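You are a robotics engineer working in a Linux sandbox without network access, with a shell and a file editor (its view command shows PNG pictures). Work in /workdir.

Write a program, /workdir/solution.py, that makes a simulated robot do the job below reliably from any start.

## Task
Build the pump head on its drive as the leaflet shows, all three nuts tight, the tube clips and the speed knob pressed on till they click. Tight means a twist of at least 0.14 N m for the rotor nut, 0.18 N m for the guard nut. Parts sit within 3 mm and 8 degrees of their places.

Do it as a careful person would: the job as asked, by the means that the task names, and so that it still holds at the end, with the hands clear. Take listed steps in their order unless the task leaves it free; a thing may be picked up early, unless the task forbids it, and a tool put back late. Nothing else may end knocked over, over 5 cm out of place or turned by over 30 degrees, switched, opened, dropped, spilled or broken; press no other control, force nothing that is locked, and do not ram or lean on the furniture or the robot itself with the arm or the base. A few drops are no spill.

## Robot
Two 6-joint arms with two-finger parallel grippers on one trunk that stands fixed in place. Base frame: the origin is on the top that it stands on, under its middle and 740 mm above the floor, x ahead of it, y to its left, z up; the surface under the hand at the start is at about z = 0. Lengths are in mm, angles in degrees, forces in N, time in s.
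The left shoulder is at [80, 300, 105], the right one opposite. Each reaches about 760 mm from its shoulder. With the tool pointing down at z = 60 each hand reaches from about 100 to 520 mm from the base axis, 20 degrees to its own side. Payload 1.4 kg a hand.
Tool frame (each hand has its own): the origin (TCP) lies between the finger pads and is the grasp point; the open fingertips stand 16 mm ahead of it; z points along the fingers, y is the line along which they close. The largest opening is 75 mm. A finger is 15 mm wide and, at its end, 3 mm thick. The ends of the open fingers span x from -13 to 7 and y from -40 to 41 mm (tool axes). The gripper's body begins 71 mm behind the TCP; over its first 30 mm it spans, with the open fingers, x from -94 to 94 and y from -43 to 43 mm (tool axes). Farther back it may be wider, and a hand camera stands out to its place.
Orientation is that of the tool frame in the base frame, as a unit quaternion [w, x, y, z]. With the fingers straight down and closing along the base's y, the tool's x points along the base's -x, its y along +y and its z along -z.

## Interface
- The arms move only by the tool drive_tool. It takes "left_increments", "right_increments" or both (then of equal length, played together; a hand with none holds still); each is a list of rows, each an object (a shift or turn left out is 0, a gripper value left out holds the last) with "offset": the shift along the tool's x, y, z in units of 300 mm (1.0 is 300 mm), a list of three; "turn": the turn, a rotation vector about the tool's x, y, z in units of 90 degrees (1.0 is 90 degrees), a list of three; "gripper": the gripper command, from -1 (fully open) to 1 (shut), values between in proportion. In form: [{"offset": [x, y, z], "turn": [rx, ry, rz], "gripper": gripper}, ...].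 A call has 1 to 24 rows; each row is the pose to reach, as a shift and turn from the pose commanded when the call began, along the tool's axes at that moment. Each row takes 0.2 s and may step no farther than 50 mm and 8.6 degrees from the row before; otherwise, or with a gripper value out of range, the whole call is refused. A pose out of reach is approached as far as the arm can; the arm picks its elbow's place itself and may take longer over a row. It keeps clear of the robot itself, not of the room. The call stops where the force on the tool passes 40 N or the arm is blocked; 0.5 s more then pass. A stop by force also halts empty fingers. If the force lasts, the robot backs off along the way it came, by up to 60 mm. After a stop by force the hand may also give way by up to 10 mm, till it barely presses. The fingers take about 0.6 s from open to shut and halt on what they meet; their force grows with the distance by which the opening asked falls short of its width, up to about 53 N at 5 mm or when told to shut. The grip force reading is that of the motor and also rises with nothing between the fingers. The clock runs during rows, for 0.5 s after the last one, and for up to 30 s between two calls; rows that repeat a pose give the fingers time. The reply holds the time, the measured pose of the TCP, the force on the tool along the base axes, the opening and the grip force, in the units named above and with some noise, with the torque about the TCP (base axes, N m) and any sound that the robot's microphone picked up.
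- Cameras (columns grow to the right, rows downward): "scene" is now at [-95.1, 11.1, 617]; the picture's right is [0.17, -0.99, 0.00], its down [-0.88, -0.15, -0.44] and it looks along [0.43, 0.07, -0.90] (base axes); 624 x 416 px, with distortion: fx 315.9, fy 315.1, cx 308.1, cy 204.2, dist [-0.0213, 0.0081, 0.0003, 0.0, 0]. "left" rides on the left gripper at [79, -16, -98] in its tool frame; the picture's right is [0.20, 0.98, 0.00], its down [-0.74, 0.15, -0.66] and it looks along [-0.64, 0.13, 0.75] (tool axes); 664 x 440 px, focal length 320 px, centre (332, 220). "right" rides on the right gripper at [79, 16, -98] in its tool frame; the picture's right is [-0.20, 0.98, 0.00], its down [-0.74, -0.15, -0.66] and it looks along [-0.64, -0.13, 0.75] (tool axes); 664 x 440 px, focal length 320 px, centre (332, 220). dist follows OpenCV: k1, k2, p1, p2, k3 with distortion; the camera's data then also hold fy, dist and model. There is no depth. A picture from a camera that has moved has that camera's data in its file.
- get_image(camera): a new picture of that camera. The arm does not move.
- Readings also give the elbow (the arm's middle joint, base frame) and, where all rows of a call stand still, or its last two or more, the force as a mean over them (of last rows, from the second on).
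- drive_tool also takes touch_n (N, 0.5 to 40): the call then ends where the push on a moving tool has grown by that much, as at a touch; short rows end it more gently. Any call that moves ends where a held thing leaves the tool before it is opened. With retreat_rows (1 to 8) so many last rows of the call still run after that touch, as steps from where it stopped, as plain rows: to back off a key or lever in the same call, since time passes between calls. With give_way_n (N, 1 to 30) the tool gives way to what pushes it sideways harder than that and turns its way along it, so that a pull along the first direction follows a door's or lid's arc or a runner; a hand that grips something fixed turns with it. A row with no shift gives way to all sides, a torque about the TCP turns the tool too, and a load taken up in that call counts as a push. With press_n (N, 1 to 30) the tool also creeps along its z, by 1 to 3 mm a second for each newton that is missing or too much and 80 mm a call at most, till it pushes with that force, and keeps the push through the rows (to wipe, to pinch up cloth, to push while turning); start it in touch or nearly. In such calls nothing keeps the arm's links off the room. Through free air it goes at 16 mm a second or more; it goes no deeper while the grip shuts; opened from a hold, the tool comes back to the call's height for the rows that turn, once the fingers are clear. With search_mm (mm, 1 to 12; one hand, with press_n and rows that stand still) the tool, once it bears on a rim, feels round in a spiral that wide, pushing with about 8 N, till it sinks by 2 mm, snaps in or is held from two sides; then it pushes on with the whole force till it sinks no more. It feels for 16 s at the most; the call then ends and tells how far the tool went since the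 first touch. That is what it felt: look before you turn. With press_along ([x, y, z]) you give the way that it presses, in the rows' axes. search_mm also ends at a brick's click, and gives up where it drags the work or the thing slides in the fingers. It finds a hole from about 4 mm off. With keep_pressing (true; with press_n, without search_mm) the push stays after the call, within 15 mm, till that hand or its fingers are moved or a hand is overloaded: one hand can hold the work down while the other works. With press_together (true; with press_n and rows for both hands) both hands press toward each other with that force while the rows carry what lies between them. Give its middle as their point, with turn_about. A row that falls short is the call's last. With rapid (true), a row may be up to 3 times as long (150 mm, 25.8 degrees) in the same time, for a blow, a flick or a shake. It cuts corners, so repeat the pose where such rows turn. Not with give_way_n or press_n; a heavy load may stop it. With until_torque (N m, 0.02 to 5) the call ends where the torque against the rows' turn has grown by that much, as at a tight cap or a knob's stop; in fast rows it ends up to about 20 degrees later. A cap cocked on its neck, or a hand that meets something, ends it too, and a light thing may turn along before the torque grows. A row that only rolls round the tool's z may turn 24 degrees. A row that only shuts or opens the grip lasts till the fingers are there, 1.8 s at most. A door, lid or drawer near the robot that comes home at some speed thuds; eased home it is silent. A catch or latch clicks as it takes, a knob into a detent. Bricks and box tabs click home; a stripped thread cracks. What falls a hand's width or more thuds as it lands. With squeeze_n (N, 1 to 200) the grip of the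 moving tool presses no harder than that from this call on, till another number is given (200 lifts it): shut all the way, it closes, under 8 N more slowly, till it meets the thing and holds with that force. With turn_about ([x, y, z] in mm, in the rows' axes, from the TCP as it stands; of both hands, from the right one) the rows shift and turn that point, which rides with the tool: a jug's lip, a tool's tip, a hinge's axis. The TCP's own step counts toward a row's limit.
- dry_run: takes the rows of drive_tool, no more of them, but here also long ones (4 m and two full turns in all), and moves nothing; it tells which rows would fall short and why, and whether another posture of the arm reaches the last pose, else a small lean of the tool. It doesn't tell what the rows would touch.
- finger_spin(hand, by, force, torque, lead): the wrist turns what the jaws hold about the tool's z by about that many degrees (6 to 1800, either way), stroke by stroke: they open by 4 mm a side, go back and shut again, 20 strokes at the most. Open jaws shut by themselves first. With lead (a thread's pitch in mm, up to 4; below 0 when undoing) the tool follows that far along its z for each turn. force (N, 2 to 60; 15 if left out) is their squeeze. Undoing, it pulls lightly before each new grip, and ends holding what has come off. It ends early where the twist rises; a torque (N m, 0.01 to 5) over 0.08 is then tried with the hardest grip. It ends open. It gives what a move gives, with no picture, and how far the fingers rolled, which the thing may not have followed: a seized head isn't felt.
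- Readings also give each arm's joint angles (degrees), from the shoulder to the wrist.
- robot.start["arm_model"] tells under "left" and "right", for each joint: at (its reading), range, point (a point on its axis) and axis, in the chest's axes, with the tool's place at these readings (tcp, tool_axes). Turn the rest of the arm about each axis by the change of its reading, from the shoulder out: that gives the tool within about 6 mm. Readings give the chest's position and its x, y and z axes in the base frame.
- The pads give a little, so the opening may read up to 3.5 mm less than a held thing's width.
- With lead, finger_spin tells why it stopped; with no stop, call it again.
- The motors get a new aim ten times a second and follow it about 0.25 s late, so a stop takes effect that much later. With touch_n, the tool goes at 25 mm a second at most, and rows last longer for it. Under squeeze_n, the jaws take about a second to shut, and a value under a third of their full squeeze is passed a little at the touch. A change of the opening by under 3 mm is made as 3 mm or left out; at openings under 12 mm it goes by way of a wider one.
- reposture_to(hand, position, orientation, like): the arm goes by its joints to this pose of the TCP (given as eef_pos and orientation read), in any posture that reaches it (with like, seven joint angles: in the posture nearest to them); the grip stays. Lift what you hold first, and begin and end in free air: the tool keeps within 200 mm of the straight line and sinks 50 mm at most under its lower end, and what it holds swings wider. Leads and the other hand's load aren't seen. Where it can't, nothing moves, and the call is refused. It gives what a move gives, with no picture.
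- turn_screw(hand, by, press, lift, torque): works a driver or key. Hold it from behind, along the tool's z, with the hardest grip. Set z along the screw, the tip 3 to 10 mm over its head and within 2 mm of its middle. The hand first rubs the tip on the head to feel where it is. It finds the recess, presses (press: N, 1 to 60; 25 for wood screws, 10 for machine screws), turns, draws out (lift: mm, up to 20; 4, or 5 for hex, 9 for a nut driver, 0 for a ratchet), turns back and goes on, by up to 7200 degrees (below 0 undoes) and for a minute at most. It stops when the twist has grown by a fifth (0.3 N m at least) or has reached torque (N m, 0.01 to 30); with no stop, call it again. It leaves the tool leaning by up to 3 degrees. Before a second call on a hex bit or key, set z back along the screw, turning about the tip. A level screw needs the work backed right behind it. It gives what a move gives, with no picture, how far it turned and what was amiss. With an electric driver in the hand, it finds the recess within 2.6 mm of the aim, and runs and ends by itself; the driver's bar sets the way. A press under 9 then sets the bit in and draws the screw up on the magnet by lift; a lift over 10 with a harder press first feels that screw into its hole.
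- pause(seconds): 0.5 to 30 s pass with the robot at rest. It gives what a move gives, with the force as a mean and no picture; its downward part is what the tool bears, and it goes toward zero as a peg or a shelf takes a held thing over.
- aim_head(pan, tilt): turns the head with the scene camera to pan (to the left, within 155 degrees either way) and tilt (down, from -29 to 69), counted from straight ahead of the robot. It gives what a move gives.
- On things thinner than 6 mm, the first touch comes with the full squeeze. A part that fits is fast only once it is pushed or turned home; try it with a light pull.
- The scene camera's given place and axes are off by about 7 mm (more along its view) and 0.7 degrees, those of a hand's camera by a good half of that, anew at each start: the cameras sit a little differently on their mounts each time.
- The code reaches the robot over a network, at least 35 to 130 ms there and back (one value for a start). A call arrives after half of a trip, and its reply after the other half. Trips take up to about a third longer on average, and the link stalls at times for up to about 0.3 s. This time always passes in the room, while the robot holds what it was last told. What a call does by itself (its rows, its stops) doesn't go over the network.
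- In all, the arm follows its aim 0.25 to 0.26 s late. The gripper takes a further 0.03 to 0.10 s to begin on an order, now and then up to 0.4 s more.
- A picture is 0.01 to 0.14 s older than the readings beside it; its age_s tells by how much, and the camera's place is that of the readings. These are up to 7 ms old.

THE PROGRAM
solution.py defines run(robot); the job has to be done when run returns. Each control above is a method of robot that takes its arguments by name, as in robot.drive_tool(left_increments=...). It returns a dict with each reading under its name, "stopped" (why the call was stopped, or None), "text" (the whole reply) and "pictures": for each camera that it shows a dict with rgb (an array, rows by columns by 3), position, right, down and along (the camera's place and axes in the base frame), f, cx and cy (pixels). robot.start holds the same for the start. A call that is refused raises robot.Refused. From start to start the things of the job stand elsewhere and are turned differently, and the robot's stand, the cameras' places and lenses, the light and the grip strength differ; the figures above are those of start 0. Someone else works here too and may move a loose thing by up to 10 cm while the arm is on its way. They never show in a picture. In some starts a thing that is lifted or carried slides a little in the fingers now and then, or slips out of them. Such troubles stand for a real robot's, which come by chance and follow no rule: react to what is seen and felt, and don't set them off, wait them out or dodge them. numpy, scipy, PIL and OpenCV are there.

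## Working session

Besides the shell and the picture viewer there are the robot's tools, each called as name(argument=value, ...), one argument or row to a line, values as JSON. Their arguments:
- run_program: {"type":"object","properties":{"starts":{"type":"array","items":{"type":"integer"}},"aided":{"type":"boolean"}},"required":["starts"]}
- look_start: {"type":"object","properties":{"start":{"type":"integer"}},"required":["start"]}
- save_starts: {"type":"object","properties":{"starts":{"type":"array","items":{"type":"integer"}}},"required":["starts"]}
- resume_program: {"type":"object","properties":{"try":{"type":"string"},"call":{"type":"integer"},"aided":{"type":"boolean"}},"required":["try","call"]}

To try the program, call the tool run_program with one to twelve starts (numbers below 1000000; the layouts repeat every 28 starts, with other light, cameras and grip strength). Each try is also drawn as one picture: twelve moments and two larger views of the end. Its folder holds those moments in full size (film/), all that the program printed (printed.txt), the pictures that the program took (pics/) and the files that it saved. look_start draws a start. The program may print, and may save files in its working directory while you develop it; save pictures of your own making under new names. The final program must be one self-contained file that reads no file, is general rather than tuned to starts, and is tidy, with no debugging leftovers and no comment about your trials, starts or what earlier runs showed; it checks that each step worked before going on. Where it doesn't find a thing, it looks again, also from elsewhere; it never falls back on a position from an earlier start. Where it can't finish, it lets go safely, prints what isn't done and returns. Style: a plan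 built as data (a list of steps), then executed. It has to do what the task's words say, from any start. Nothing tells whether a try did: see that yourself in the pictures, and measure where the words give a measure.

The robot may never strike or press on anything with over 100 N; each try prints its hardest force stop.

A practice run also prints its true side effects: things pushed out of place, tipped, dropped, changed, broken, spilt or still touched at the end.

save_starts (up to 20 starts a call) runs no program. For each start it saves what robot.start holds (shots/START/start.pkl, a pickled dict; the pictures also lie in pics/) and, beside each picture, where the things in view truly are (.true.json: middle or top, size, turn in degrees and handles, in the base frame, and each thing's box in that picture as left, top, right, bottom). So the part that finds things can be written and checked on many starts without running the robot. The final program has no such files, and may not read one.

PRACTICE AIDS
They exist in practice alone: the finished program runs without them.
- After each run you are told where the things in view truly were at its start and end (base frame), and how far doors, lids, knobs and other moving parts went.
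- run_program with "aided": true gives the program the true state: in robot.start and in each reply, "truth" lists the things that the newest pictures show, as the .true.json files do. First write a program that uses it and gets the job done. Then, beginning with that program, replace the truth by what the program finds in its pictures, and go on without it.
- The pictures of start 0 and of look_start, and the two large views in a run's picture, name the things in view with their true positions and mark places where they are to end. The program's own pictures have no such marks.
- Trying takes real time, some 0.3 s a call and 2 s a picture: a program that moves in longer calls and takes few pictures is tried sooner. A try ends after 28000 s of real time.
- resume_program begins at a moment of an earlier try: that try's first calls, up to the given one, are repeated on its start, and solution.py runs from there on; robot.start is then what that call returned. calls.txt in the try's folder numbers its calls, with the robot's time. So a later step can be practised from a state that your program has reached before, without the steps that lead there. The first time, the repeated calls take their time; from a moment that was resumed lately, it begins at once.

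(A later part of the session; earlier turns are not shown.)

```bash
cd /workdir && cat src/h_bench.py
```

```text
# ---------------------------------------------------------------- the bench as the program knows it

Shot = namedtuple("Shot", "picture camera arm")
GOOD_MATCH, FAINT_MATCH, LEAD_SCORE = 0.42, 0.24, 0.2
SLACK_LOOSE, SLACK_HELD = (3, 3, 0.5, 1, 1, 5), (3, 0.3, 3, 1, 8, 1)
SLACK_FIXTURE, SLACK_MOUNTED = (2, 2, 0.1, 0.05, 0.05, 0.8), (1, 1, 0.1, 0.1, 0.1, 5)
SLACK_SLIPPED = (6, 1.5, 6, 4, 15, 4)
VIEW_RAY = unit(np.array([0.0, -0.2, 1.0]))
FIXTURES = ("drive", "leaflet", "board", "rack")
TOPS = {"drive": (112, 70, DECK), "board": (68, 92, BOARD_TOP), "guard": (78, 28, GUARD_HEIGHT)}
BEHIND_LEAFLET = Shape().block(290, 0, 200, 2400, 0, 900).block(0, 780, 1400, 400, 0, 90)
BEYOND_RACK = Shape().block(270, 0, 420, 400, 0, 100).block(280, -260, 420, 200, 0, 30)


def parked(arm):
    return np.array([50.0 * SIDE[arm.hand], -45, 32, -27, 0, 0])


class Bench:
    """The arms and the things, and the looks that keep their estimates true."""

    def __init__(self, robot, parts):
        self.link, self.filter = Link(robot), Filter()
        self.arms = [Arm(self.link, self.filter, hand) for hand in SIDE]
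        self.head_mount = self.filter.add([6, 6, 10, 0.6, 0.6, 0.6])
        self.things = [Thing(self.filter, name, KINDS[kind]) for name, kind in [*zip(FIXTURES, FIXTURES), *parts]]
        self.drive, self.leaflet, self.board, self.rack = self.things[:4]
        self.refuted, self.stand = [], None

    def named(self, name):
        return next(thing for thing in self.things if thing.name == name)

    def placed(self, but=()):
        return [thing for thing in self.things if thing.known and thing not in but]

    def other(self, arm):
        return self.arms[1 - self.arms.index(arm)]

    def bodies(self, but=()):
        """Shapes and poses of all that stands on the bench, with the wall and the neighbours' apparatus."""
        bodies = [(thing.shape, thing.pose) for thing in self.placed(but)]
        if self.leaflet.known:
            bodies.append((BEHIND_LEAFLET, self.leaflet.pose))
            if self.rack.known:
                bodies.append((BEYOND_RACK, frame(self.leaflet.pose[:3, :3], self.rack.pose[:3, 3]) @ rot_z(-90)))
        return bodies + ([(GUARD_STAND, self.stand)] if self.stand is not None else [])

    def space(self, arm, but=(), alone=False):
        """What an arm has to keep clear of; alone, the other arm counts as parked."""
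        other = self.other(arm)
        balls = np.concatenate(other.balls(parked(other) if alone else other.joints, OPEN))
        return Space(arm, self.bodies([arm.held, *but]), balls[balls[:, 3] > 7])

    # ---- pictures

    def shoot(self, arm=None):
        """A picture of an arm's camera or of the head's."""
        if arm:
            return Shot(arm.picture(), arm.camera, arm)
        picture = self.link.picture("scene")
        return Shot(picture, lambda: Estimate.exact(picture.given_pose) @ self.filter.twist(self.head_mount), None)

    def blockers(self, shot, shape, pose, but=()):
        """The solids that may hide a shape from a camera, in the camera's frame."""
        eye, solids = shot.camera().pose, [np.zeros((0, FACES, 4))]
        target = apply(inv(eye) @ pose, shape.centre)
        bodies = [(gripper_shape(round(arm.opening, 1)), arm.pose) for arm in self.arms]
        bodies += [(thing.shape, thing.pose) for thing in self.placed(but) if thing.seen_close or not thing.small]
        for body, place in bodies:
            centre = apply(inv(eye) @ place, body.centre)
            nearest = unit(target) * np.clip(centre @ unit(target), 0, norm(target))
            if norm(centre - nearest) < body.radius + shape.radius:
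                solids.append(moved_solids(body.solids, inv(eye) @ place))
        return np.concatenate(solids)

    def top_view(self, shot):
        bodies = [(ROBOT, np.eye(4))] + ([(gripper_shape(round(shot.arm.opening, 1)), shot.arm.pose)] if shot.arm else [])
        balls = [group for arm in self.arms for group in arm.balls(arm.joints, arm.opening)[arm is shot.arm:]]
        return TopView(shot.picture, shot.camera().pose, hulls_of(bodies), np.concatenate(balls), hulls_of(self.bodies()))

    def see_fingers(self, shot):
        arm = shot.arm
        shape, expected = gripper_shape(round(arm.opening, 1)), arm.lens().inverse()
        floor = match_floor(expected.pose, (0, 0, 0), shape.radius)
        found = shot.picture.match(shape, [(expected.pose, self.filter.spread(expected) + floor)], [])
        if found and found[0][0].quality > 0.6:
            self.filter.take_match(lambda: arm.lens().inverse(), found[0][0], 6 * floor)

    def take_match(self, shot, thing, match):
        doubt = 1 if shot.arm and thing not in self.things[1:4] else 16
        self.filter.take_match(lambda: shot.camera().inverse() @ thing.locate(), match,
                               doubt * match_floor(match.pose, thing.shape.centre, thing.shape.radius))

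    def slacks(self, thing):
        """By how much a thing may have moved unseen, the likelier first."""
        if thing.parent in self.arms:
            return SLACK_HELD, SLACK_SLIPPED
        return (SLACK_MOUNTED if thing.parent else SLACK_FIXTURE if thing.name in FIXTURES else SLACK_LOOSE,)

    def see(self, shot, thing, slacks=None):
        """Matches a thing near where it is expected. True if it is there, False if not, None if out of sight."""
        shape, expected = thing.shape, shot.camera().inverse() @ thing.locate()
        blockers = self.blockers(shot, shape, thing.pose, [thing])
        outline = shot.picture.outline(shape, expected.pose, blockers)
        if outline.weights.sum() < 22 or outline.share < 0.15:
            return None
        tight = self.filter.spread(expected) + match_floor(expected.pose, shape.centre, shape.radius)
        best, moved = None, None
        for slack in (None, *(slacks or self.slacks(thing))):
            cov = tight + spread_in(thing.within_parent().pose, shape.centre, slack) if slack else tight
            found = shot.picture.match(shape, [(expected.pose, cov)], blockers, 2)
            if not found:
                return None
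            if not best or found[0][0].quality > best.quality + 0.06:
                best, moved = found[0][0], slack
            if slack and best.quality > 0.6:
                break
        if best.quality < GOOD_MATCH + 0.05 * bool(moved):
            return None if best.quality > FAINT_MATCH and not moved and thing.name not in FIXTURES else False
        if moved:
            thing.loosen(moved)
        self.take_match(shot, thing, best)
        return True

    def see_fixtures(self, shot, but=()):
        for thing in self.placed([*but, *self.things[len(FIXTURES):]]):
            self.see(shot, thing)

    def look(self, arm, things):
        """Takes a picture and matches the things in it, in this order."""
        shot = self.shoot(arm)
        seen = {thing: self.see(shot, thing) for thing in things if thing.known}
        if seen.get(self.drive) is False:
            raise DriveMoved("the drive has moved")
        return seen

    def best_guess(self, shot, thing, guesses, keep, but=()):
        """The best match out of guessed poses with their sigmas, and the guess that led to it."""
        camera, leads = shot.camera(), {}
        for pose, sigmas in guesses:
            expected = camera.inverse() @ Estimate.exact(pose)
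            leads[id(expected.pose)] = (expected.pose, self.filter.spread(expected) + spread_in(pose, thing.shape.centre, sigmas),
                                        pose, sigmas)
        blockers = self.blockers(shot, thing.shape, guesses[0][0], [thing, *self.riders(thing), *but])
        found = shot.picture.match(thing.shape, [lead[:2] for lead in leads.values()], blockers, keep)
        return (found[0][0], leads[id(found[0][1])][2:]) if found else (None, None)

    def adopt(self, shot, thing, match, guess):
        thing.put(*guess)
        self.take_match(shot, thing, match)
        thing.hand_to(None)
        if thing.name == "guard" and thing.pose[2, 3] > GUARD_REST / 2:
            self.stand = thing.pose

    def riders(self, thing):
        return [other for other in self.things if thing in (other.parent, getattr(other.parent, "parent", None))]

    def supports(self, point):
        """The heights at which something might stand near a point."""
        heights = {0.0}
        for thing in self.placed():
            local = apply(inv(thing.pose), point)
            if thing.name in TOPS and np.all(np.abs(local[:2]) < np.array(TOPS[thing.name][:2]) + 12):
                heights.add(round(thing.pose[2, 3] + TOPS[thing.name][2], 1))
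        return sorted(heights)

    def guesses(self, thing, point, eye, reach):
        """Poses with sigmas in which a thing might rest on the line of sight from an eye to a point."""
        step, guesses = float(np.clip(900 / thing.shape.radius, 10, 30)), []
        for rest in thing.kind.rests:
            stand = resting(thing.shape, rest.turn)
            tilting = 8 if rest.cost is None and rest.period == 360 else 1.5
            for height in [GUARD_REST, 0.0] if thing.name == "guard" else self.supports(point):
                place = eye + (point - eye) * (height + apply(stand, thing.shape.centre)[2] - eye[2]) / (point - eye)[2]
                guesses += [(shift(place[0], place[1], height) @ rot_z(yaw) @ stand,
                             (reach, reach, 0.3 * tilting, tilting, tilting, 0.4 * step if rest.period else 0.01))
                            for yaw in np.arange(0, max(rest.period, 1), step)]
        return guesses

    def identify(self, shot, thing, reach):
        """Finds from close by how a thing rests near where it is thought to be. None if that is still unclear."""
        alike = [other for other in self.things if other is thing or other.small and thing.small and other.kind.colour == thing.kind.colour]
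        options = []
        for other in {id(other.kind): other for other in sorted(alike, key=lambda other: (other is thing, not other.seen_close))}.values():
            guesses = self.guesses(other, thing.centre, thing.seen_from, reach)
            guesses += [(thing.pose, (reach / 2, reach / 2, 2, 3, 3, 5))] * (other is thing and thing.seen_close)
            match, guess = self.best_guess(shot, other, guesses, 10, [thing])
            options += [(shot.picture.merit(other.shape, match), other, match, guess)] if match else []
        if not options:
            return None
        _, found, match, guess = max(options, key=lambda option: option[0])
        if match.quality < GOOD_MATCH + 0.05 or found is not thing and found.seen_close:
            return False
        if match.share < 0.5 or shot.picture.hole_agreement(found.shape, match.pose) < (found.name == "knob"):
            return None
        if thing.small and not self.top_view(shot).shows_colour(found.kind, match.pose):
            return False
        if found is not thing:
            thing.forget()
            if found.known:
                self.suspect(thing, found.centre, found.seen_from)
        self.adopt(shot, found, match, guess)
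        found.seen_close, found.seen_from = True, shot.camera().pose[:3, 3]
        return found is thing or None

    # ---- searching

    @staticmethod
    def suspect(thing, point, eye):
        thing.put(shift(*(point - thing.shape.centre)), (6, 6, 5, 1, 1, 1))
        thing.seen_from = eye

    def refute(self, thing):
        if not thing.seen_close:
            self.refuted.append((thing.kind.colour, thing.small, thing.centre))
        thing.forget()

    def is_refuted(self, thing, point):
        return any((thing.kind.colour, thing.small) == (colour, small) and norm((point - spot)[:2]) < 25
                   for colour, small, spot in self.refuted)

    def leads(self, view, thing):
        """Groups of guesses, each for one place where a large thing might stand."""
        kind, flat = thing.kind, (0.02, 0.02, 0.02) if thing.name in FIXTURES else (0.5, 1, 1)
        if thing.name == "rotor":
            return [[(shift(*point) @ rot_z(yaw), (7, 7, *flat, 6)) for yaw in np.arange(0, 90, 15)] for point in view.blots(kind, 10)]
        turns = rot_z([0, 180] if thing is self.drive else [0])
        return [[(pose @ turn, (6, 6, *flat, 250 / kind.shape.radius)) for turn in turns]
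                for pose in view.sweep(kind, GUARD_REST if thing.name == "guard" else 0, 10 if thing is self.rack else 5)]

    def find_large(self, shot, view, thing):
        kind, options = thing.kind, []
        for guesses in self.leads(view, thing):
            match, guess = self.best_guess(shot, thing, guesses, 3)
            if match and match.share > 0.4 and not self.is_refuted(thing, apply(guess[0], kind.shape.centre)):
                colour = view.colour_share(kind, view.eye @ match.pose)
                options.append((match.quality * min(0.3 + 2 * colour, 1), match, guess))
        if options and max(option[0] for option in options) > (0.52 if thing is self.rack else 0.36):
            self.adopt(shot, thing, *max(options, key=lambda option: option[0])[1:])
            thing.seen_from = view.eye[:3, 3]

    def find_small(self, shot, view, things, level, ground, region):
        """Places things of one colour at the likeliest spots on a level."""
        kind, eye, leads = things[0].kind, view.eye[:3, 3], []
        for score, point in view.spots(kind.colour, len(things) + 5, level + 15, ground, region):
            if score > LEAD_SCORE and not self.is_refuted(things[0], point):
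                match = self.best_guess(shot, things[0], self.guesses(things[0], point, eye, 4), 3)[0]
                if match:
                    centre = apply(view.eye @ match.pose, kind.shape.centre)
                    if norm(np.cross(centre - point, unit(point - eye))) > 9:
                        centre = point + (point - eye) * 6 / (eye - point)[2]
                    leads.append((score * np.clip(match.quality / 0.5, 0.8 * (kind.colour in VIVID), 1) ** 2, centre))
        for score, point in sorted(leads, key=lambda lead: -lead[0]):
            taken = any(norm(other.centre - point) < 17 for other in self.placed() if other.small)
            thing = next((thing for thing in things if not thing.known), None)
            if thing and score > LEAD_SCORE and not taken and not self.is_refuted(thing, point):
                self.suspect(thing, point, eye)

    def search(self, shot):
        """Places the things whose places aren't known, as far as a picture shows them. Gives the cells that it shows."""
        view = self.top_view(shot)
        for name in (*FIXTURES, "guard", "track", "plate", "rotor"):
            if self.named(name).anchor is None:
                view.cover(hulls_of(self.bodies()))
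                self.find_large(shot, view, self.named(name))
        guard, levels = self.named("guard"), [(0, "bench", True)]
        if self.drive.known:
            levels.append((DECK, "cream", np.all(np.abs(apply(inv(self.drive.pose), GRID)[..., :2]) < TOPS["drive"][:2], axis=-1)))
        for level, ground, region in levels:
            for colour in ("white", *VIVID, "black"):
                missing = [thing for thing in self.things if thing.small and thing.anchor is None and thing.kind.colour == colour]
                if missing:
                    bodies = self.bodies([self.board] + [guard] * (colour != "brass" and not guard.parent))
                    view.cover([hull for hull in hulls_of(bodies) if hull[:, 2].max() > level + 2], level + 15)
                    self.find_small(shot, view, missing, level, ground, region)
        view.cover(hulls_of(self.bodies([self.board])))
        return cv2.erode(np.uint8(view.in_sight(12)), np.ones((5, 5))).astype(bool)

    def survey(self):
        """Searches the bench with the head's camera, afresh for all that no hand's camera has seen or that has gone."""
        for arm in self.arms:
            self.travel(arm, parked(arm))
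        shot = self.shoot()
        for thing in self.placed():
            if not thing.parent and (self.see(shot, thing) is False if thing.name in FIXTURES else not thing.seen_close):
                thing.forget()
        return self.search(shot)

    def first_chances(self, thing, seen):
        """How likely each cell in the arms' reach is to hold a thing that the head's camera has not found."""
        cells = GRID[::3, ::3] + 12 * UP
        room = self.space(self.arms[0], [self.board]).clearance(np.concatenate([cells, 0 * cells[..., :1]], axis=-1)[:, :, None])
        reach = np.min([norm(cells - arm_base(hand), axis=-1) for hand in SIDE], axis=0)
        free = ((room > 8) & (reach < 560) & (cells[..., 0] > 80)).repeat(3, 0).repeat(3, 1)[:len(GRID), :GRID.shape[1]]
        from_middle = norm(GRID - (self.drive.centre if self.drive.known else (300, 0, 0)), axis=-1)
        chances = free * np.where(seen, 0.08, 1) * np.exp(-from_middle / 150)
        if thing.lost_at is not None:
            chances += np.where(free, 0.6, 0.1) * np.exp(-(norm((GRID - thing.lost_at)[..., :2], axis=-1) / 110) ** 2)
        return chances

    def hunt(self, thing):
        """Finds a thing, if need be by looking with the hands' cameras at one likely place after another."""
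        seen = self.survey()
        if thing.chances is None and not thing.known:
            thing.chances = self.first_chances(thing, seen)
        for _ in range(12):
            if thing.known:
                return
            cell = peaks(disc_mean(thing.chances, 45) * np.sqrt(thing.chances), 0, 1)[0]
            away = norm(GRID - GRID[cell], axis=-1)
            points = GRID[(thing.chances > 0.3 * thing.chances[cell]) & (away < 90)]
            try:
                seen = (away < 25) | self.search(self.shoot(self.go_to_view(points[::len(points) // 30 + 1] + 12 * UP, 240, [])))
            except Setback:
                seen = away < 70
            if not thing.known:
                thing.chances[seen] *= 0.03
        if not thing.known:
            self.refuted.clear()
            raise Setback(f"the {thing.name} is nowhere to be seen")

    # ---- going places

    def travel(self, arm, joints, opening=None):
        """Brings an arm to joint angles on a free way, after parking the other one unless that holds something."""
        other = self.other(arm)
        if not other.held and np.abs(other.joints - parked(other)).max() > 10 and np.abs(joints - parked(arm)).max() > 10:
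            self.travel(other, parked(other))
        if opening is not None and opening < arm.opening - 5:
            arm.grip(opening)
        if np.abs(joints - arm.aim).max() < 0.5 and opening is None:
            return
        load = body_balls(arm.held) if arm.held else None
        for _ in range(4):
            way = self.space(arm).route(joints, max(arm.opening, opening or 0), load)
            if arm.admits(arm.rows_through(way)):
                return arm.move(way, opening)
        raise Setback("the robot's own body is in the arm's way")

    def viewpoints(self, arm, points, distance, earlier, but):
        """Joint angles from which an arm's camera sees points well and not as before, with their costs."""
        middle = points.mean(axis=0)
        bearings, tilts = np.meshgrid(np.arange(0, 360, 15), (-15, 0, 15, 30, 45, 60))
        poses, lens = pointing(bearings.ravel(), tilts.ravel()), arm.lens().pose
        sights = (poses @ lens)[:, :3, :3] @ VIEW_RAY
        poses[:, :3, 3] = middle - sights * distance - (poses @ lens)[:, :3, 3]
        joints = arm.solve(poses)
        other = self.other(arm)
        room = self.space(arm, alone=not other.held).room(joints, OPEN, body_balls(arm.held) if arm.held else None)
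        costs = (np.abs(angle_between(sights, -UP) - 35) / 12 + np.abs(joints - arm.joints).max(axis=1) / 60
                 + np.maximum(20 - joint_room(joints), 0) / 8 + np.maximum(25 - room, 0) / 6)
        for sight in earlier:
            costs += 8 * np.exp(-angle_between(sights, sight) / 20)
        bodies = [(thing.shape, thing.pose) for thing in self.placed(but)] + [(ROBOT, np.eye(4))]
        if other.held:
            costs += 14 * (sights @ unit(middle - other.camera().pose[:3, 3])) ** 2
            bodies.append((gripper_shape(round(other.opening, 1)), other.pose))
        solids = np.concatenate([moved_solids(shape.solids, pose) for shape, pose in bodies])
        return [(costs[i] + 12 * hidden(middle - sights[i] * distance, points, solids).mean(), arm, joints[i], sights[i])
                for i in np.flatnonzero((room > 10) & (joint_room(joints) > 4))]

    def go_to_view(self, points, distance, earlier, arms=None, but=()):
        """Brings a camera to a new view of points, and notes its line of sight among the earlier ones."""
        for farther in (1, 1.4, 1.9):
            views = [view for arm in arms or self.arms for view in self.viewpoints(arm, points, distance * farther, earlier, but)]
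            for _, arm, joints, sight in sorted(views, key=lambda view: view[0])[:3]:
                try:
                    self.travel(arm, joints, None if arm.held else OPEN)
                except Setback:
                    continue
                earlier.append(sight)
                return arm
        raise Setback("no good view is in reach")

    def view(self, thing, distance, earlier, arms=None):
        """A picture of a thing from a new side."""
        return self.shoot(self.go_to_view(thing.outposts, distance, earlier, arms, [thing]))
```

```bash
cd /workdir && sed -n 1,290p src/k_skills.py
```

```text
# ---------------------------------------------------------------- taking and putting

Seat = namedtuple("Seat", "parent pose entry")


def seat_pose(seat, height=0.0):
    return raised(seat.parent.pose @ seat.pose, height)


def seat_site(seat):
    return Site(seat_pose(seat), (3, 8, seat.entry / 2 + 8, seat.entry + 17), 0, 0)


def height_over(thing, seat):
    return thing.pose[2, 3] - seat_pose(seat)[2, 3]


def get_bearings(bench):
    """Finds what stands on the bench, and learns each arm's errors by looking at the drive from several sides."""
    for arm in bench.arms:
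        if not bench.drive.known and not np.allclose(arm.joints, parked(arm), atol=10):
            bench.see_fingers(bench.shoot(arm))
            arm.move([np.r_[arm.aim[0], parked(arm)[1:]], parked(arm)], OPEN)
    bench.link.call("aim_head", pan=0, tilt=55)
    bench.link.call("pause", seconds=1)
    bench.hunt(bench.drive)
    for arm in bench.arms:
        earlier, middle = [], apply(bench.drive.pose, [(-10, 0, DECK + 5)])
        for distance in (280, 240, 200, 220):
            shot = bench.shoot(bench.go_to_view(middle, distance, earlier, [arm], [bench.drive]))
            if not bench.see(shot, bench.drive):
                raise DriveMoved("the drive is not where it was seen")
            bench.see_fingers(shot)
            bench.see_fixtures(shot, [bench.drive])
    bench.survey()


def inspect(bench, thing):
    """Looks at a loose thing from close by until it is clear how it lies, and at what lies around it."""
    earlier, doubts = [], 0
    for _ in range(14):
        if not thing.known:
            bench.hunt(thing)
            earlier, doubts = [], 0
        try:
            shot = bench.view(thing, 150 + 1.2 * thing.shape.radius, earlier)
        except Setback:
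            bench.refute(thing)
            continue
        bench.see_fixtures(shot)
        verdict = bench.identify(shot, thing, 6 + 3 * doubts)
        if verdict:
            for other in bench.things[len(FIXTURES):]:
                if other.known and not other.seen_close and norm(other.centre - thing.centre) < 130:
                    bench.identify(shot, other, 6)
            return
        doubts += 1 if verdict is None else 2
        if doubts >= 4 and thing.known:
            bench.refute(thing)
    raise Setback(f"the {thing.name} was not found")


def close_in(bench, arm, aim, things, over, tolerance):
    """Brings a hand down on the pose that aim() gives, after looks at the things from just over it."""
    if not arm.admits(arm.line_rows(aim(), 10)):
        raise Setback("the robot's own body is in the arm's way")
    for attempt in range(3):
        arm.settle(raised(aim(), over), tolerance=tolerance if attempt else 2.5, tries=3)
        for thing, seen in bench.look(arm, things).items():
            if seen is False:
                raise Setback(f"the {thing.name} has moved")
        if norm((arm.pose - aim())[:2, 3]) < 2.5 * tolerance:
            break
    goal = aim()
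    if norm((arm.pose - goal)[:2, 3]) > tolerance:
        arm.settle(raised(goal, over), tolerance=0.7 * tolerance, tries=3)
    arm.slide(goal, 6)
    beyond = 0.0
    while arm.pose[2, 3] - goal[2, 3] > 0.8 and beyond < 6:
        beyond += min(arm.pose[2, 3] - goal[2, 3], 3)
        arm.slide(raised(goal, -beyond), 3)
        if arm.reading("force")[2] > 3:
            break
    note("closed in", to_twist(inv(goal) @ arm.pose), arm.reading("force"))
    if arm.pose[2, 3] - goal[2, 3] > 3:
        raise Setback(f"the fingers came down on something near the {things[-1].name}")
    return goal


def take(bench, thing, leg):
    """Grasps a thing, lifts it and makes sure how it sits in the fingers."""
    arm, grasp = leg.arm, thing.kind.grasps[leg.grasp]
    thing.relabel(leg.take.turn)
    goal, opening = thing.pose @ grasp.pose, min(grasp.width + 2 * leg.take.gap, OPEN)
    thing.shunned.append((arm, goal))
    over = np.clip(apply(thing.pose, thing.shape.corners)[:, 2].max() + 5 - apply(goal, (0, 0, 14))[2], 12, 30)
    bench.travel(arm, arm.solve(raised(goal, LIFT[-1])), opening)
    goal = close_in(bench, arm, lambda: thing.pose @ grasp.pose, [thing], over, 0.6 + leg.take.gap / 7)
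    thing.hand_to(arm)
    arm.held, arm.grasp, arm.taken_at = thing, grasp, goal
    arm.grip(0, thing.kind.squeeze)
    if not holds(arm):
        let_go(arm, None, leg.take.gap)
        raise Setback(f"the fingers have not closed on the {thing.name}")
    thing.loosen((0.6, 4, 0.6, 3, 1, 3), grasp.point)
    thing.pin(inv(grasp.pose), (50, 0.3, 50, 0.7, 50, 0.7), grasp.point)
    arm.rise(LIFT[-1])
    check_hold(bench, arm)
    thing.shunned.clear()


def holds(arm):
    return -4.5 < arm.opening - arm.grasp.width < 2.5


def check_hold(bench, arm, things=()):
    seen = bench.look(arm, [arm.held, *things])
    if not holds(arm) or seen[arm.held] is False:
        raise Setback(f"the {arm.held.name} has slipped")


def let_go(arm, parent, gap_=3):
    arm.held.hand_to(parent)
    arm.held = None
    arm.grip(min(max(arm.grasp.width, arm.opening) + 2 * gap_, OPEN))
    arm.rise(LIFT[-1])


def carrying(arm, pose):
    """The tool's pose that puts the held thing at a pose."""
    return pose @ inv(arm.held.within_parent().pose)


def set_down(bench, arm, goal, floor, gap_):
    """Puts the held thing on a surface with the hand over a pose, and lets it find its rest."""
    thing = arm.held
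    lowest = apply(goal @ thing.within_parent().pose, thing.shape.corners)[:, 2].min()
    goal = raised(goal, max(floor - lowest, floor + 1 - apply(goal, LOWEST[2:, :3])[:, 2].min()))
    bench.travel(arm, arm.solve(raised(goal, LIFT[-1])))
    arm.settle(raised(goal, 12), tolerance=1.5, tries=2)
    arm.slide(raised(goal, -1), 4)
    note("set down", to_twist(inv(goal) @ arm.pose), arm.reading("force"))
    let_go(arm, None, gap_)
    thing.loosen((4, 4, 1, 3, 3, 5))
    thing.seen_from = thing.centre + 500 * UP


def rest_goal(leg):
    """The tool's pose that puts the held thing on a resting site, leaning if the hand can't tilt far enough."""
    rest = leg.site.pose @ leg.put.turn
    goal = carrying(leg.arm, rest)
    pivot = apply(inv(goal) @ rest, leg.arm.grasp.point)
    return goal @ shift(*pivot) @ rot_y(-leg.put.lean) @ shift(*-pivot)


def fetch(bench, thing, seat):
    """Gets a thing into a hand with a grasp that reaches its seat."""
    for _ in range(6):
        inspect(bench, thing)
        start, end = Site(thing.pose, LIFT, 0, 0), seat_site(seat)
        leg, cost = CarryPlanner(bench, thing, [start, end]).first_leg()
        if cost > 2 * LEG_COST + 8:
            leg, cost = CarryPlanner(bench, thing, [start, *resting_sites(bench, thing), end]).first_leg()
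        if leg is None:
            break
        note("leg", leg.arm.hand, thing.kind.grasps[leg.grasp][1:], round(cost, 1), leg.take.gap, leg.put.lean, leg.site.pose[:3, 3])
        take(bench, thing, leg)
        if leg.site is end:
            return leg.arm
        set_down(bench, leg.arm, rest_goal(leg), 0, leg.put.gap)
    raise Setback(f"no grasp brings the {thing.name} to its seat")


def free_hands(bench):
    """Gets the hands empty and clear after a setback; what is still held goes back where it was taken."""
    for arm in bench.arms:
        thing = arm.held
        if thing:
            arm.grip(0, thing.kind.squeeze)
        if thing and arm.opening > 3:
            arm.rise(70)
            set_down(bench, arm, arm.taken_at, apply(arm.taken_at @ inv(arm.grasp.pose), thing.shape.corners)[:, 2].min(), 5)
        elif not np.allclose(arm.joints, parked(arm), atol=10):
            if thing:
                thing.forget()
                arm.held = None
            if arm.reading("finger_force") > 3 and arm.opening > 3:
                arm.grip(min(arm.opening + 8, OPEN))
            arm.rise(30)


# ---------------------------------------------------------------- laying on

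SEARCH = [(0, 0), (0, 0), (-1.2, 0), (1.2, 0), (0, 1.0), (0, -1.0), (-2.4, 0), (2.4, 0)]
SLACK_SEATED = (2, 2, 5, 4, 4, 5)


def watch(bench, watcher, thing, seat):
    shot = bench.shoot(watcher)
    for each in dict.fromkeys([bench.drive, seat.parent, thing]):
        bench.see(shot, each)


def post_watcher(bench, watcher, thing, seat, earlier):
    """Has the free hand look from the side at what the other holds, as one camera can't tell how far away it is."""
    try:
        bench.go_to_view(thing.outposts, 260, earlier, [watcher], [thing])
    except Setback:
        return
    watch(bench, watcher, thing, seat)


def engage(bench, arm, seat):
    """Brings the held thing over its seat and a little way on. Gives the seat in the like turn that it has chosen."""
    thing = arm.held
    hold = best_hold(bench.space(arm, alone=True), seat_site(seat), thing.kind.turns,
                     inv(thing.within_parent().pose), arm.grasp.width, (3, 1))
    if not np.isfinite(hold.cost):
        raise Setback(f"the {thing.name} can't reach its seat with this grasp")
    seat = seat._replace(pose=seat.pose @ hold.turn)

    watching = []

    def hover(pose, tolerance):
        arm.settle(carrying(arm, pose), thing.within_parent().pose[:3, 3], tolerance)
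        check_hold(bench, arm, dict.fromkeys([bench.drive, seat.parent]))
        if watching:
            watch(bench, bench.other(arm), thing, seat)

    bench.travel(arm, arm.solve(carrying(arm, seat_pose(seat, seat.entry + 16))))
    hover(seat_pose(seat, seat.entry + 10), 1.5)
    for attempt, (ahead, aside) in enumerate(SEARCH):
        if attempt % 3 == (0 if thing.small else 1):
            post_watcher(bench, bench.other(arm), thing, seat, watching)
        offset = shift(*(-unit(arm.pose[:3, 0] * (1, 1, 0)) * ahead + unit(arm.pose[:3, 1] * (1, 1, 0)) * aside))
        for _ in range(4):
            hover(offset @ seat_pose(seat, seat.entry + 4), 0.45)
            miss = to_twist(inv(offset @ seat_pose(seat, seat.entry + 4)) @ thing.pose)
            note("miss", miss)
            if norm(miss[:2]) < 0.6 and norm(miss[3:]) < 1.2:
                break
        arm.slide(carrying(arm, offset @ seat_pose(seat, seat.entry - 8)), 3)
        for radius in (0, 2, 4):
            wiggle(arm, radius, 0)
            note("down", radius, to_twist(inv(seat_pose(seat, seat.entry)) @ thing.pose), arm.reading("force"))
            if height_over(thing, seat) < seat.entry - 4:
                bench.travel(bench.other(arm), parked(bench.other(arm)))
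                return seat
        arm.slide(carrying(arm, seat_pose(seat, seat.entry + 10)), 8)
    raise Setback(f"the {thing.name} did not go onto its seat")


def wiggle(arm, radius, twist):
    """Circles the command and twists it to and fro about the held thing's axis, keeping the push."""
    if radius:
        pivot, aim = shift(*arm.held.pose[:3, 3]), arm.frames(arm.aim)[6]
        turns = np.radians(np.arange(1, 13) * 60)
        swell = np.minimum(np.arange(1, 13) / 2, 1) * np.minimum(np.arange(11, -1, -1) / 4, 1)
        circling = shift(radius * swell * np.cos(turns), radius * swell * np.sin(turns), 0)
        arm.play_rows(arm.solve(circling @ pivot @ rot_z(twist * swell * np.sin(turns * 0.75)) @ inv(pivot) @ aim))


def sink(arm, seat, rest):
    """Lowers a thing that has gone onto its seat, down to the height at which it comes to rest."""
    thing, stuck = arm.held, 0
    while stuck < 4:
        goal = max(height_over(thing, seat) - 15, rest - 3 - 2 * stuck)
        arm.slide(carrying(arm, seat_pose(seat, goal)), 5)
        note("sink", round(goal, 1), to_twist(inv(seat_pose(seat)) @ thing.pose), arm.reading("force"))
        if height_over(thing, seat) < rest + 2.2:
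            return
        if height_over(thing, seat) > goal + 5:
            stuck += 1
            wiggle(arm, 1.5, 2.5 * stuck)
    raise Setback(f"the {thing.name} is stuck on the way to its seat")


def misfit(thing, seat):
    """How far a thing lies beside its seat and over it, and by how much it is turned from the nearest like turn."""
    pose = inv(seat_pose(seat)) @ thing.pose
    turned = angle_between(pose[:3, 2] * np.sign(pose[2, 2]), UP) if len(thing.kind.turns) > 4 else gap(thing.kind.turns, pose)[1].min()
    centre = apply(pose, thing.shape.centre) - thing.shape.centre
    return norm(centre[:2]), centre[2], turned


def confirm(bench, arm, thing, seat, highest):
    """Makes sure by sight that a thing sits on its seat, no higher than given; if not, it counts as loose again."""
    earlier = []
```

```bash
cd /workdir && sed -n 290,502p src/k_skills.py; cat src/m_plan.py
```

```text
    earlier = []
    for attempt in range(3):
        shot = bench.view(thing, 170, earlier, [arm]) if attempt else bench.shoot(arm)
        bench.see(shot, bench.drive)
        if bench.see(shot, thing, [SLACK_SEATED]):
            aside, over, turned = misfit(thing, seat)
            note("misfit", thing.name, np.array([aside, over, turned]))
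            if aside < 2 and -2.5 < over < highest and turned < 6:
                return
    thing.hand_to(None)
    thing.seen_from = thing.centre + 500 * UP
    raise Setback(f"the {thing.name} does not sit on its seat")


def lay_on(bench, thing, seat, rest):
    """Fetches a thing and lays it on its seat, on which it comes to rest at a height."""
    arm = fetch(bench, thing, seat)
    seat = engage(bench, arm, seat)
    sink(arm, seat, rest)
    let_go(arm, seat.parent)
    thing.loosen((1, 1, 2, 2, 2, 2))
    thing.pin(raised(seat.pose, rest), (0.25, 0.25, 1 + rest / 3, 0.4, 0.4, 3))
    confirm(bench, arm, thing, seat, rest + 2)
    if not rest:
        turned = heading((inv(seat.pose) @ thing.within_parent().pose)[:3, 0])
        thing.put(seat.pose @ rot_z(turned), (0.4, 0.4, 0.2, 0.2, 0.2, 1.5), seat.parent)


# ---------------------------------------------------------------- pressing home

PRESS_OPENING, PRESS_FORCES = 8.0, (8, 14, 19, 24, 29, 34)


def press_pose(thing, bearing, tilt):
    """The tool's pose with the lowest edges of the fingertips on the middle of a thing's top."""
    top = apply(thing.pose, (0, 0, thing.shape.corners[:, 2].max()))
    return shift(*top) @ pointing(bearing, tilt) @ shift(-np.clip(0.5 * tilt, -6, 6), 0, -13.7)


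def press_home(bench, thing, seat):
    """Pushes on a thing's top with the fingertips, harder and harder, till it clicks."""
    options = []
    across = (-30, -15, 0, 15, 30, 150, 165, 180, 195, 210) if "clip" in thing.name else range(0, 360, 15)
    bearings = heading(thing.pose[:3, 1]) + np.array(across)
    for arm, tilt in itertools.product(bench.arms, (0, -10, 10, 20, 30, 40)):
        poses = press_pose(thing, bearings, tilt)
        costs = posture_costs(arm, poses, (25,)) + crowding_costs(bench.space(arm, [thing], alone=True), poses, (-3, 5, 25), PRESS_OPENING)
        pushing = arm.pushing(poses, PRESS_FORCES[-1])
        costs += np.where(joint_room(pushing) > 2, norm(np.nan_to_num(pushing - arm.solve(poses))[:, 3:], axis=1) / 3 + abs(tilt) / 8, np.inf)
        options.append((costs.min(), arm, bearings[costs.argmin()], tilt))
    cost, arm, bearing, tilt = min(options, key=lambda option: option[0])
    note("press with", arm.hand, round(bearing), tilt, round(cost, 1))
    if not np.isfinite(cost):
        raise Setback(f"the hands have no room to press the {thing.name}")
    bench.travel(arm, arm.solve(raised(press_pose(thing, bearing, tilt), 25)), PRESS_OPENING)
    goal = close_in(bench, arm, lambda: press_pose(thing, bearing, tilt), [bench.drive, thing], 8, 0.8)
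    for force in PRESS_FORCES:
        sunk = raised(goal, min(arm.pose[2, 3] - goal[2, 3], 0))
        free = arm.play_rows(np.linspace(arm.aim, arm.pushing(sunk, force), 5)[[1, 2, 3, 4, 4]])
        note("pressed", force, to_twist(shift(*-goal[:3, 3]) @ arm.pose @ inv(goal) @ shift(*goal[:3, 3])), arm.reading("force"), bench.link.sounds)
        if not free or clicked(bench):
            break
    arm.play_rows(np.linspace(arm.aim, arm.solve(raised(goal, 6)), 6)[1:])
    arm.rise(20)
    thing.loosen((0.3, 0.3, 2, 0.5, 0.5, 0.5))
    confirm(bench, arm, thing, seat, 2 if clicked(bench) else seat.entry)
    if not clicked(bench):
        raise Setback(f"the {thing.name} has not clicked")


def clicked(bench):
    return any("snap" in sound or "click" in sound for sound in bench.link.sounds)


# ---------------------------------------------------------------- screwing down

Sweep = namedtuple("Sweep", "arm tilt bearings")
PITCH, NUT_OPENING = 1.0, 40.0
LIGHT_GRIP, FIRM_GRIP, HARDEST_GRIP = 10, 25, 200
TIGHT_READING = 0.42


def nut_grip(nut_pose, bearings, tilt):
    return shift(*apply(nut_pose, (0, 0, 11.5))) @ pointing(bearings, tilt) @ shift(0, 0, -8)


def best_sweep(bench, nut, seat):
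    """The arm, the tilt and the bearings, in clockwise order, that turn a nut farthest in one stroke."""
    bearings, best = np.arange(350, -360, -10.0), (0, None)
    for arm in bench.arms:
        space = bench.space(arm, [nut], alone=True)
        for tilt in (0, 10, -10, 20, 30):
            joints = arm.solve(raised(nut_grip(seat_pose(seat), bearings, tilt), np.array([[0], [8], [32]])))
            fit = (joint_room(joints[:2]).min(axis=0) > 6) & (space.room(joints[0], NUT_OPENING + 2, far=6) > 2)
            for good, run in itertools.groupby(range(len(bearings)), fit.__getitem__):
                run = list(run)
                if good and joint_room(joints[2, run]).max() > 4:
                    best = max(best, (len(run) - abs(tilt) / 4, Sweep(arm, tilt, bearings[run])), key=lambda option: option[0])
    if best[0] < 3:
        raise Setback(f"the hands have no room to turn the {nut.name}")
    return best[1]


class Spanner:
    """A hand that turns a nut on its post, stroke by stroke."""

    def __init__(self, bench, nut, seat):
        self.bench, self.nut, self.seat = bench, nut, seat
        self.arm, self.tilt, bearings = best_sweep(bench, nut, seat)
        self.first, self.last = bearings[0], bearings[-1]
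        self.clear = bearings[joint_room(self.arm.solve(self.pose(bearings, 32))).clip(max=12).argmax()]
        note("sweep", self.arm.hand, self.tilt, self.first, self.last, self.clear)

    def pose(self, bearing, height):
        return raised(nut_grip(seat_pose(self.seat), bearing, self.tilt), height)

    @property
    def height(self):
        return height_over(self.nut, self.seat)

    @property
    def bearing(self):
        middle = (self.first + self.last) / 2
        return middle + wrap(heading(self.arm.pose[:3, 1]) - 90 - middle)

    def arrive(self):
        self.bench.travel(self.arm, self.arm.solve(self.pose(self.clear, 32)), NUT_OPENING)
        close_in(self.bench, self.arm, lambda: self.pose(self.clear, self.height), [self.bench.drive, self.nut], 14, 0.8)

    def swing(self, end, step, push=0.0, **options):
        """Turns the hand about the post to a bearing; with a push it follows the thread. Tells whether it got there."""
        start = self.bearing
        bearings = np.linspace(start, end, int(abs(end - start) / step) + 2)[1:]
        heights = np.maximum(self.height + bool(push) * PITCH * (bearings - start) / 360, 0) - push
        return self.arm.play_rows(self.arm.solve(self.pose(bearings, heights)), rapid=True, **options)

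    def take_grip(self, bearing, squeeze):
        if not self.swing(bearing, 15):
            raise Setback("the hand met something")
        self.arm.grip(0, squeeze)
        if not 20 < self.arm.opening < 30:
            raise Setback(f"the fingers have not closed on the {self.nut.name}")

    def release(self):
        """Lets go, and looks how far down the nut is."""
        self.arm.grip(NUT_OPENING)
        self.nut.loosen((0.1, 0.1, 0.6, 0.1, 0.1, 0.1))
        if self.bench.look(self.arm, [self.bench.drive, self.nut])[self.nut] is False:
            raise Setback(f"the {self.nut.name} is not where it was")
        note("height", round(self.height, 2))

    def stroke(self, start, end, squeeze):
        """Turns the nut from one bearing toward another, and gives the turn."""
        self.take_grip(start, squeeze)
        start = self.bearing
        self.swing(end, 15, 1.5, until_torque=0.25)
        turned = start - self.bearing
        note("stroke", round(turned), self.arm.reading("wrist_torque"), self.arm.reading("force"), self.arm.opening)
        self.release()
        return turned

    def run_down(self):
        """Spins the nut till it is near its seat. If it doesn't follow the thread, it is backed off and gripped harder."""
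        stroke_lead = PITCH * (self.first - self.last) / 360
        for squeeze in (LIGHT_GRIP, FIRM_GRIP, FIRM_GRIP):
            lowest, idle = self.height, 0
            while idle < 1.5 * PITCH / stroke_lead + 1:
                if self.height < stroke_lead + 0.3:
                    return
                self.stroke(self.first, self.last, squeeze)
                lowest, idle = (self.height, 0) if self.height < lowest - 0.5 * PITCH else (lowest, idle + 1)
            if self.height < 2:
                return
            self.stroke(self.last, self.first, FIRM_GRIP)
        raise Setback(f"the {self.nut.name} does not follow its thread")

    def creep(self):
        """Turns on in small steps while the nut resists. Tells whether the twist has shown it to be tight."""
        start = self.bearing
        for bearing in np.arange(start - 2, max(start - 40, self.last - 3), -2):
            self.arm.play_rows(self.arm.solve(self.pose(np.full(3, bearing), self.height)))
            twist = self.arm.reading("wrist_torque")[2]
            note("creep", round(start - bearing), round(start - self.bearing, 1), twist)
            if twist >= TIGHT_READING:
                return True
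        return False

    def tighten(self):
        """Turns the nut slowly with the hardest grip till it is tight."""
        for _ in range(int(1200 / (self.first - self.last)) + 3):
            self.take_grip(self.first, HARDEST_GRIP)
            tight = False
            while not tight and self.bearing > self.last + 4 and not self.swing(self.last, 6, 1.5, until_torque=0.15):
                tight = self.creep()
            self.release()
            if tight:
                return
        raise Setback(f"the {self.nut.name} has not come tight")

    def leave(self):
        self.swing(self.clear, 15)
        self.arm.rise(30)


def screw_down(bench, nut, seat):
    """Runs a nut down its thread and tightens it."""
    spanner = Spanner(bench, nut, seat)
    spanner.arrive()
    spanner.run_down()
    spanner.tighten()
    spanner.leave()
    if spanner.height > 1.5:
        raise Setback(f"the {nut.name} is tight before it has reached its seat")


# ---------------------------------------------------------------- the plan

Step = namedtuple("Step", "part kind parent pose entry rest finish")
PLAN = [
    Step("rotor", "rotor", "drive", shift(*SHAFT, DECK), 47, 0, None),
    *[Step(f"roller {number}", "roller", "rotor", shift(i * PIN_SPAN, j * PIN_SPAN, ROLLER_SEAT), 26, 0, None)
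      for number, (i, j) in enumerate(QUARTERS, 1)],
    Step("plate", "plate", "rotor", shift(0, 0, 27), 20, 0, None),
    Step("rotor nut", "brass nut", "drive", shift(*SHAFT, 90), 12, 6, screw_down),
    Step("track", "track", "drive", shift(*SHAFT, DECK), 58, 0, None),
    Step("blue clip", "blue clip", "drive", shift(SHAFT[0] - SOCKET_SPAN, SOCKET_Y, 56.3), 9, 2, press_home),
    Step("red clip", "red clip", "drive", shift(SHAFT[0] + SOCKET_SPAN, SOCKET_Y, 56.3), 9, 2, press_home),
    Step("guard", "guard", "drive", shift(*SHAFT, 92), 21, 0, None),
    Step("guard nut 1", "black nut", "drive", shift(SHAFT[0] - POST_SPAN, SHAFT[1], 100), 13, 6, screw_down),
    Step("guard nut 2", "black nut", "drive", shift(SHAFT[0] + POST_SPAN, SHAFT[1], 100), 13, 6, screw_down),
    Step("knob", "knob", "drive", shift(*STUB, DECK), 13, 2, press_home),
]
PARTS = [(step.part, step.kind) for step in PLAN]
ATTEMPTS = 7


def do_step(bench, step):
    thing, seat = bench.named(step.part), Seat(bench.named(step.parent), step.pose, step.entry)
    if thing.parent is not seat.parent:
        bench.link.sounds.clear()
        lay_on(bench, thing, seat, step.rest)
    if step.finish:
        step.finish(bench, thing, seat)


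def persist(bench, step):
    """Does a step. After a setback it frees the hands and, if need be, gets its bearings afresh."""
    lost = not bench.drive.known
    for attempt in range(ATTEMPTS):
        try:
            if attempt:
                free_hands(bench)
            if lost:
                get_bearings(bench)
                lost = False
            do_step(bench, step)
            return True
        except (Setback, ValueError) as setback:
            print(f"{step.part}: {setback}")
            note("SETBACK", setback)
            lost = lost or isinstance(setback, DriveMoved) or attempt == 2
    return False


def withdraw(bench):
    """Lets go of everything and parks the arms."""
    for _ in range(3):
        try:
            free_hands(bench)
            for arm in bench.arms:
                bench.travel(arm, parked(arm), OPEN)
            return
        except (Setback, ValueError) as setback:
            print(f"withdrawing: {setback}")


def run(robot):
    bench, left = Bench(robot, PARTS), list(PLAN)
    while left and persist(bench, left[0]):
        print(f"{left.pop(0).part}: done")
        checkpoint(str(len(left)))
    withdraw(bench)
    print("Not done: " + ", ".join(step.part for step in left) if left else "The pump head is built.")
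```

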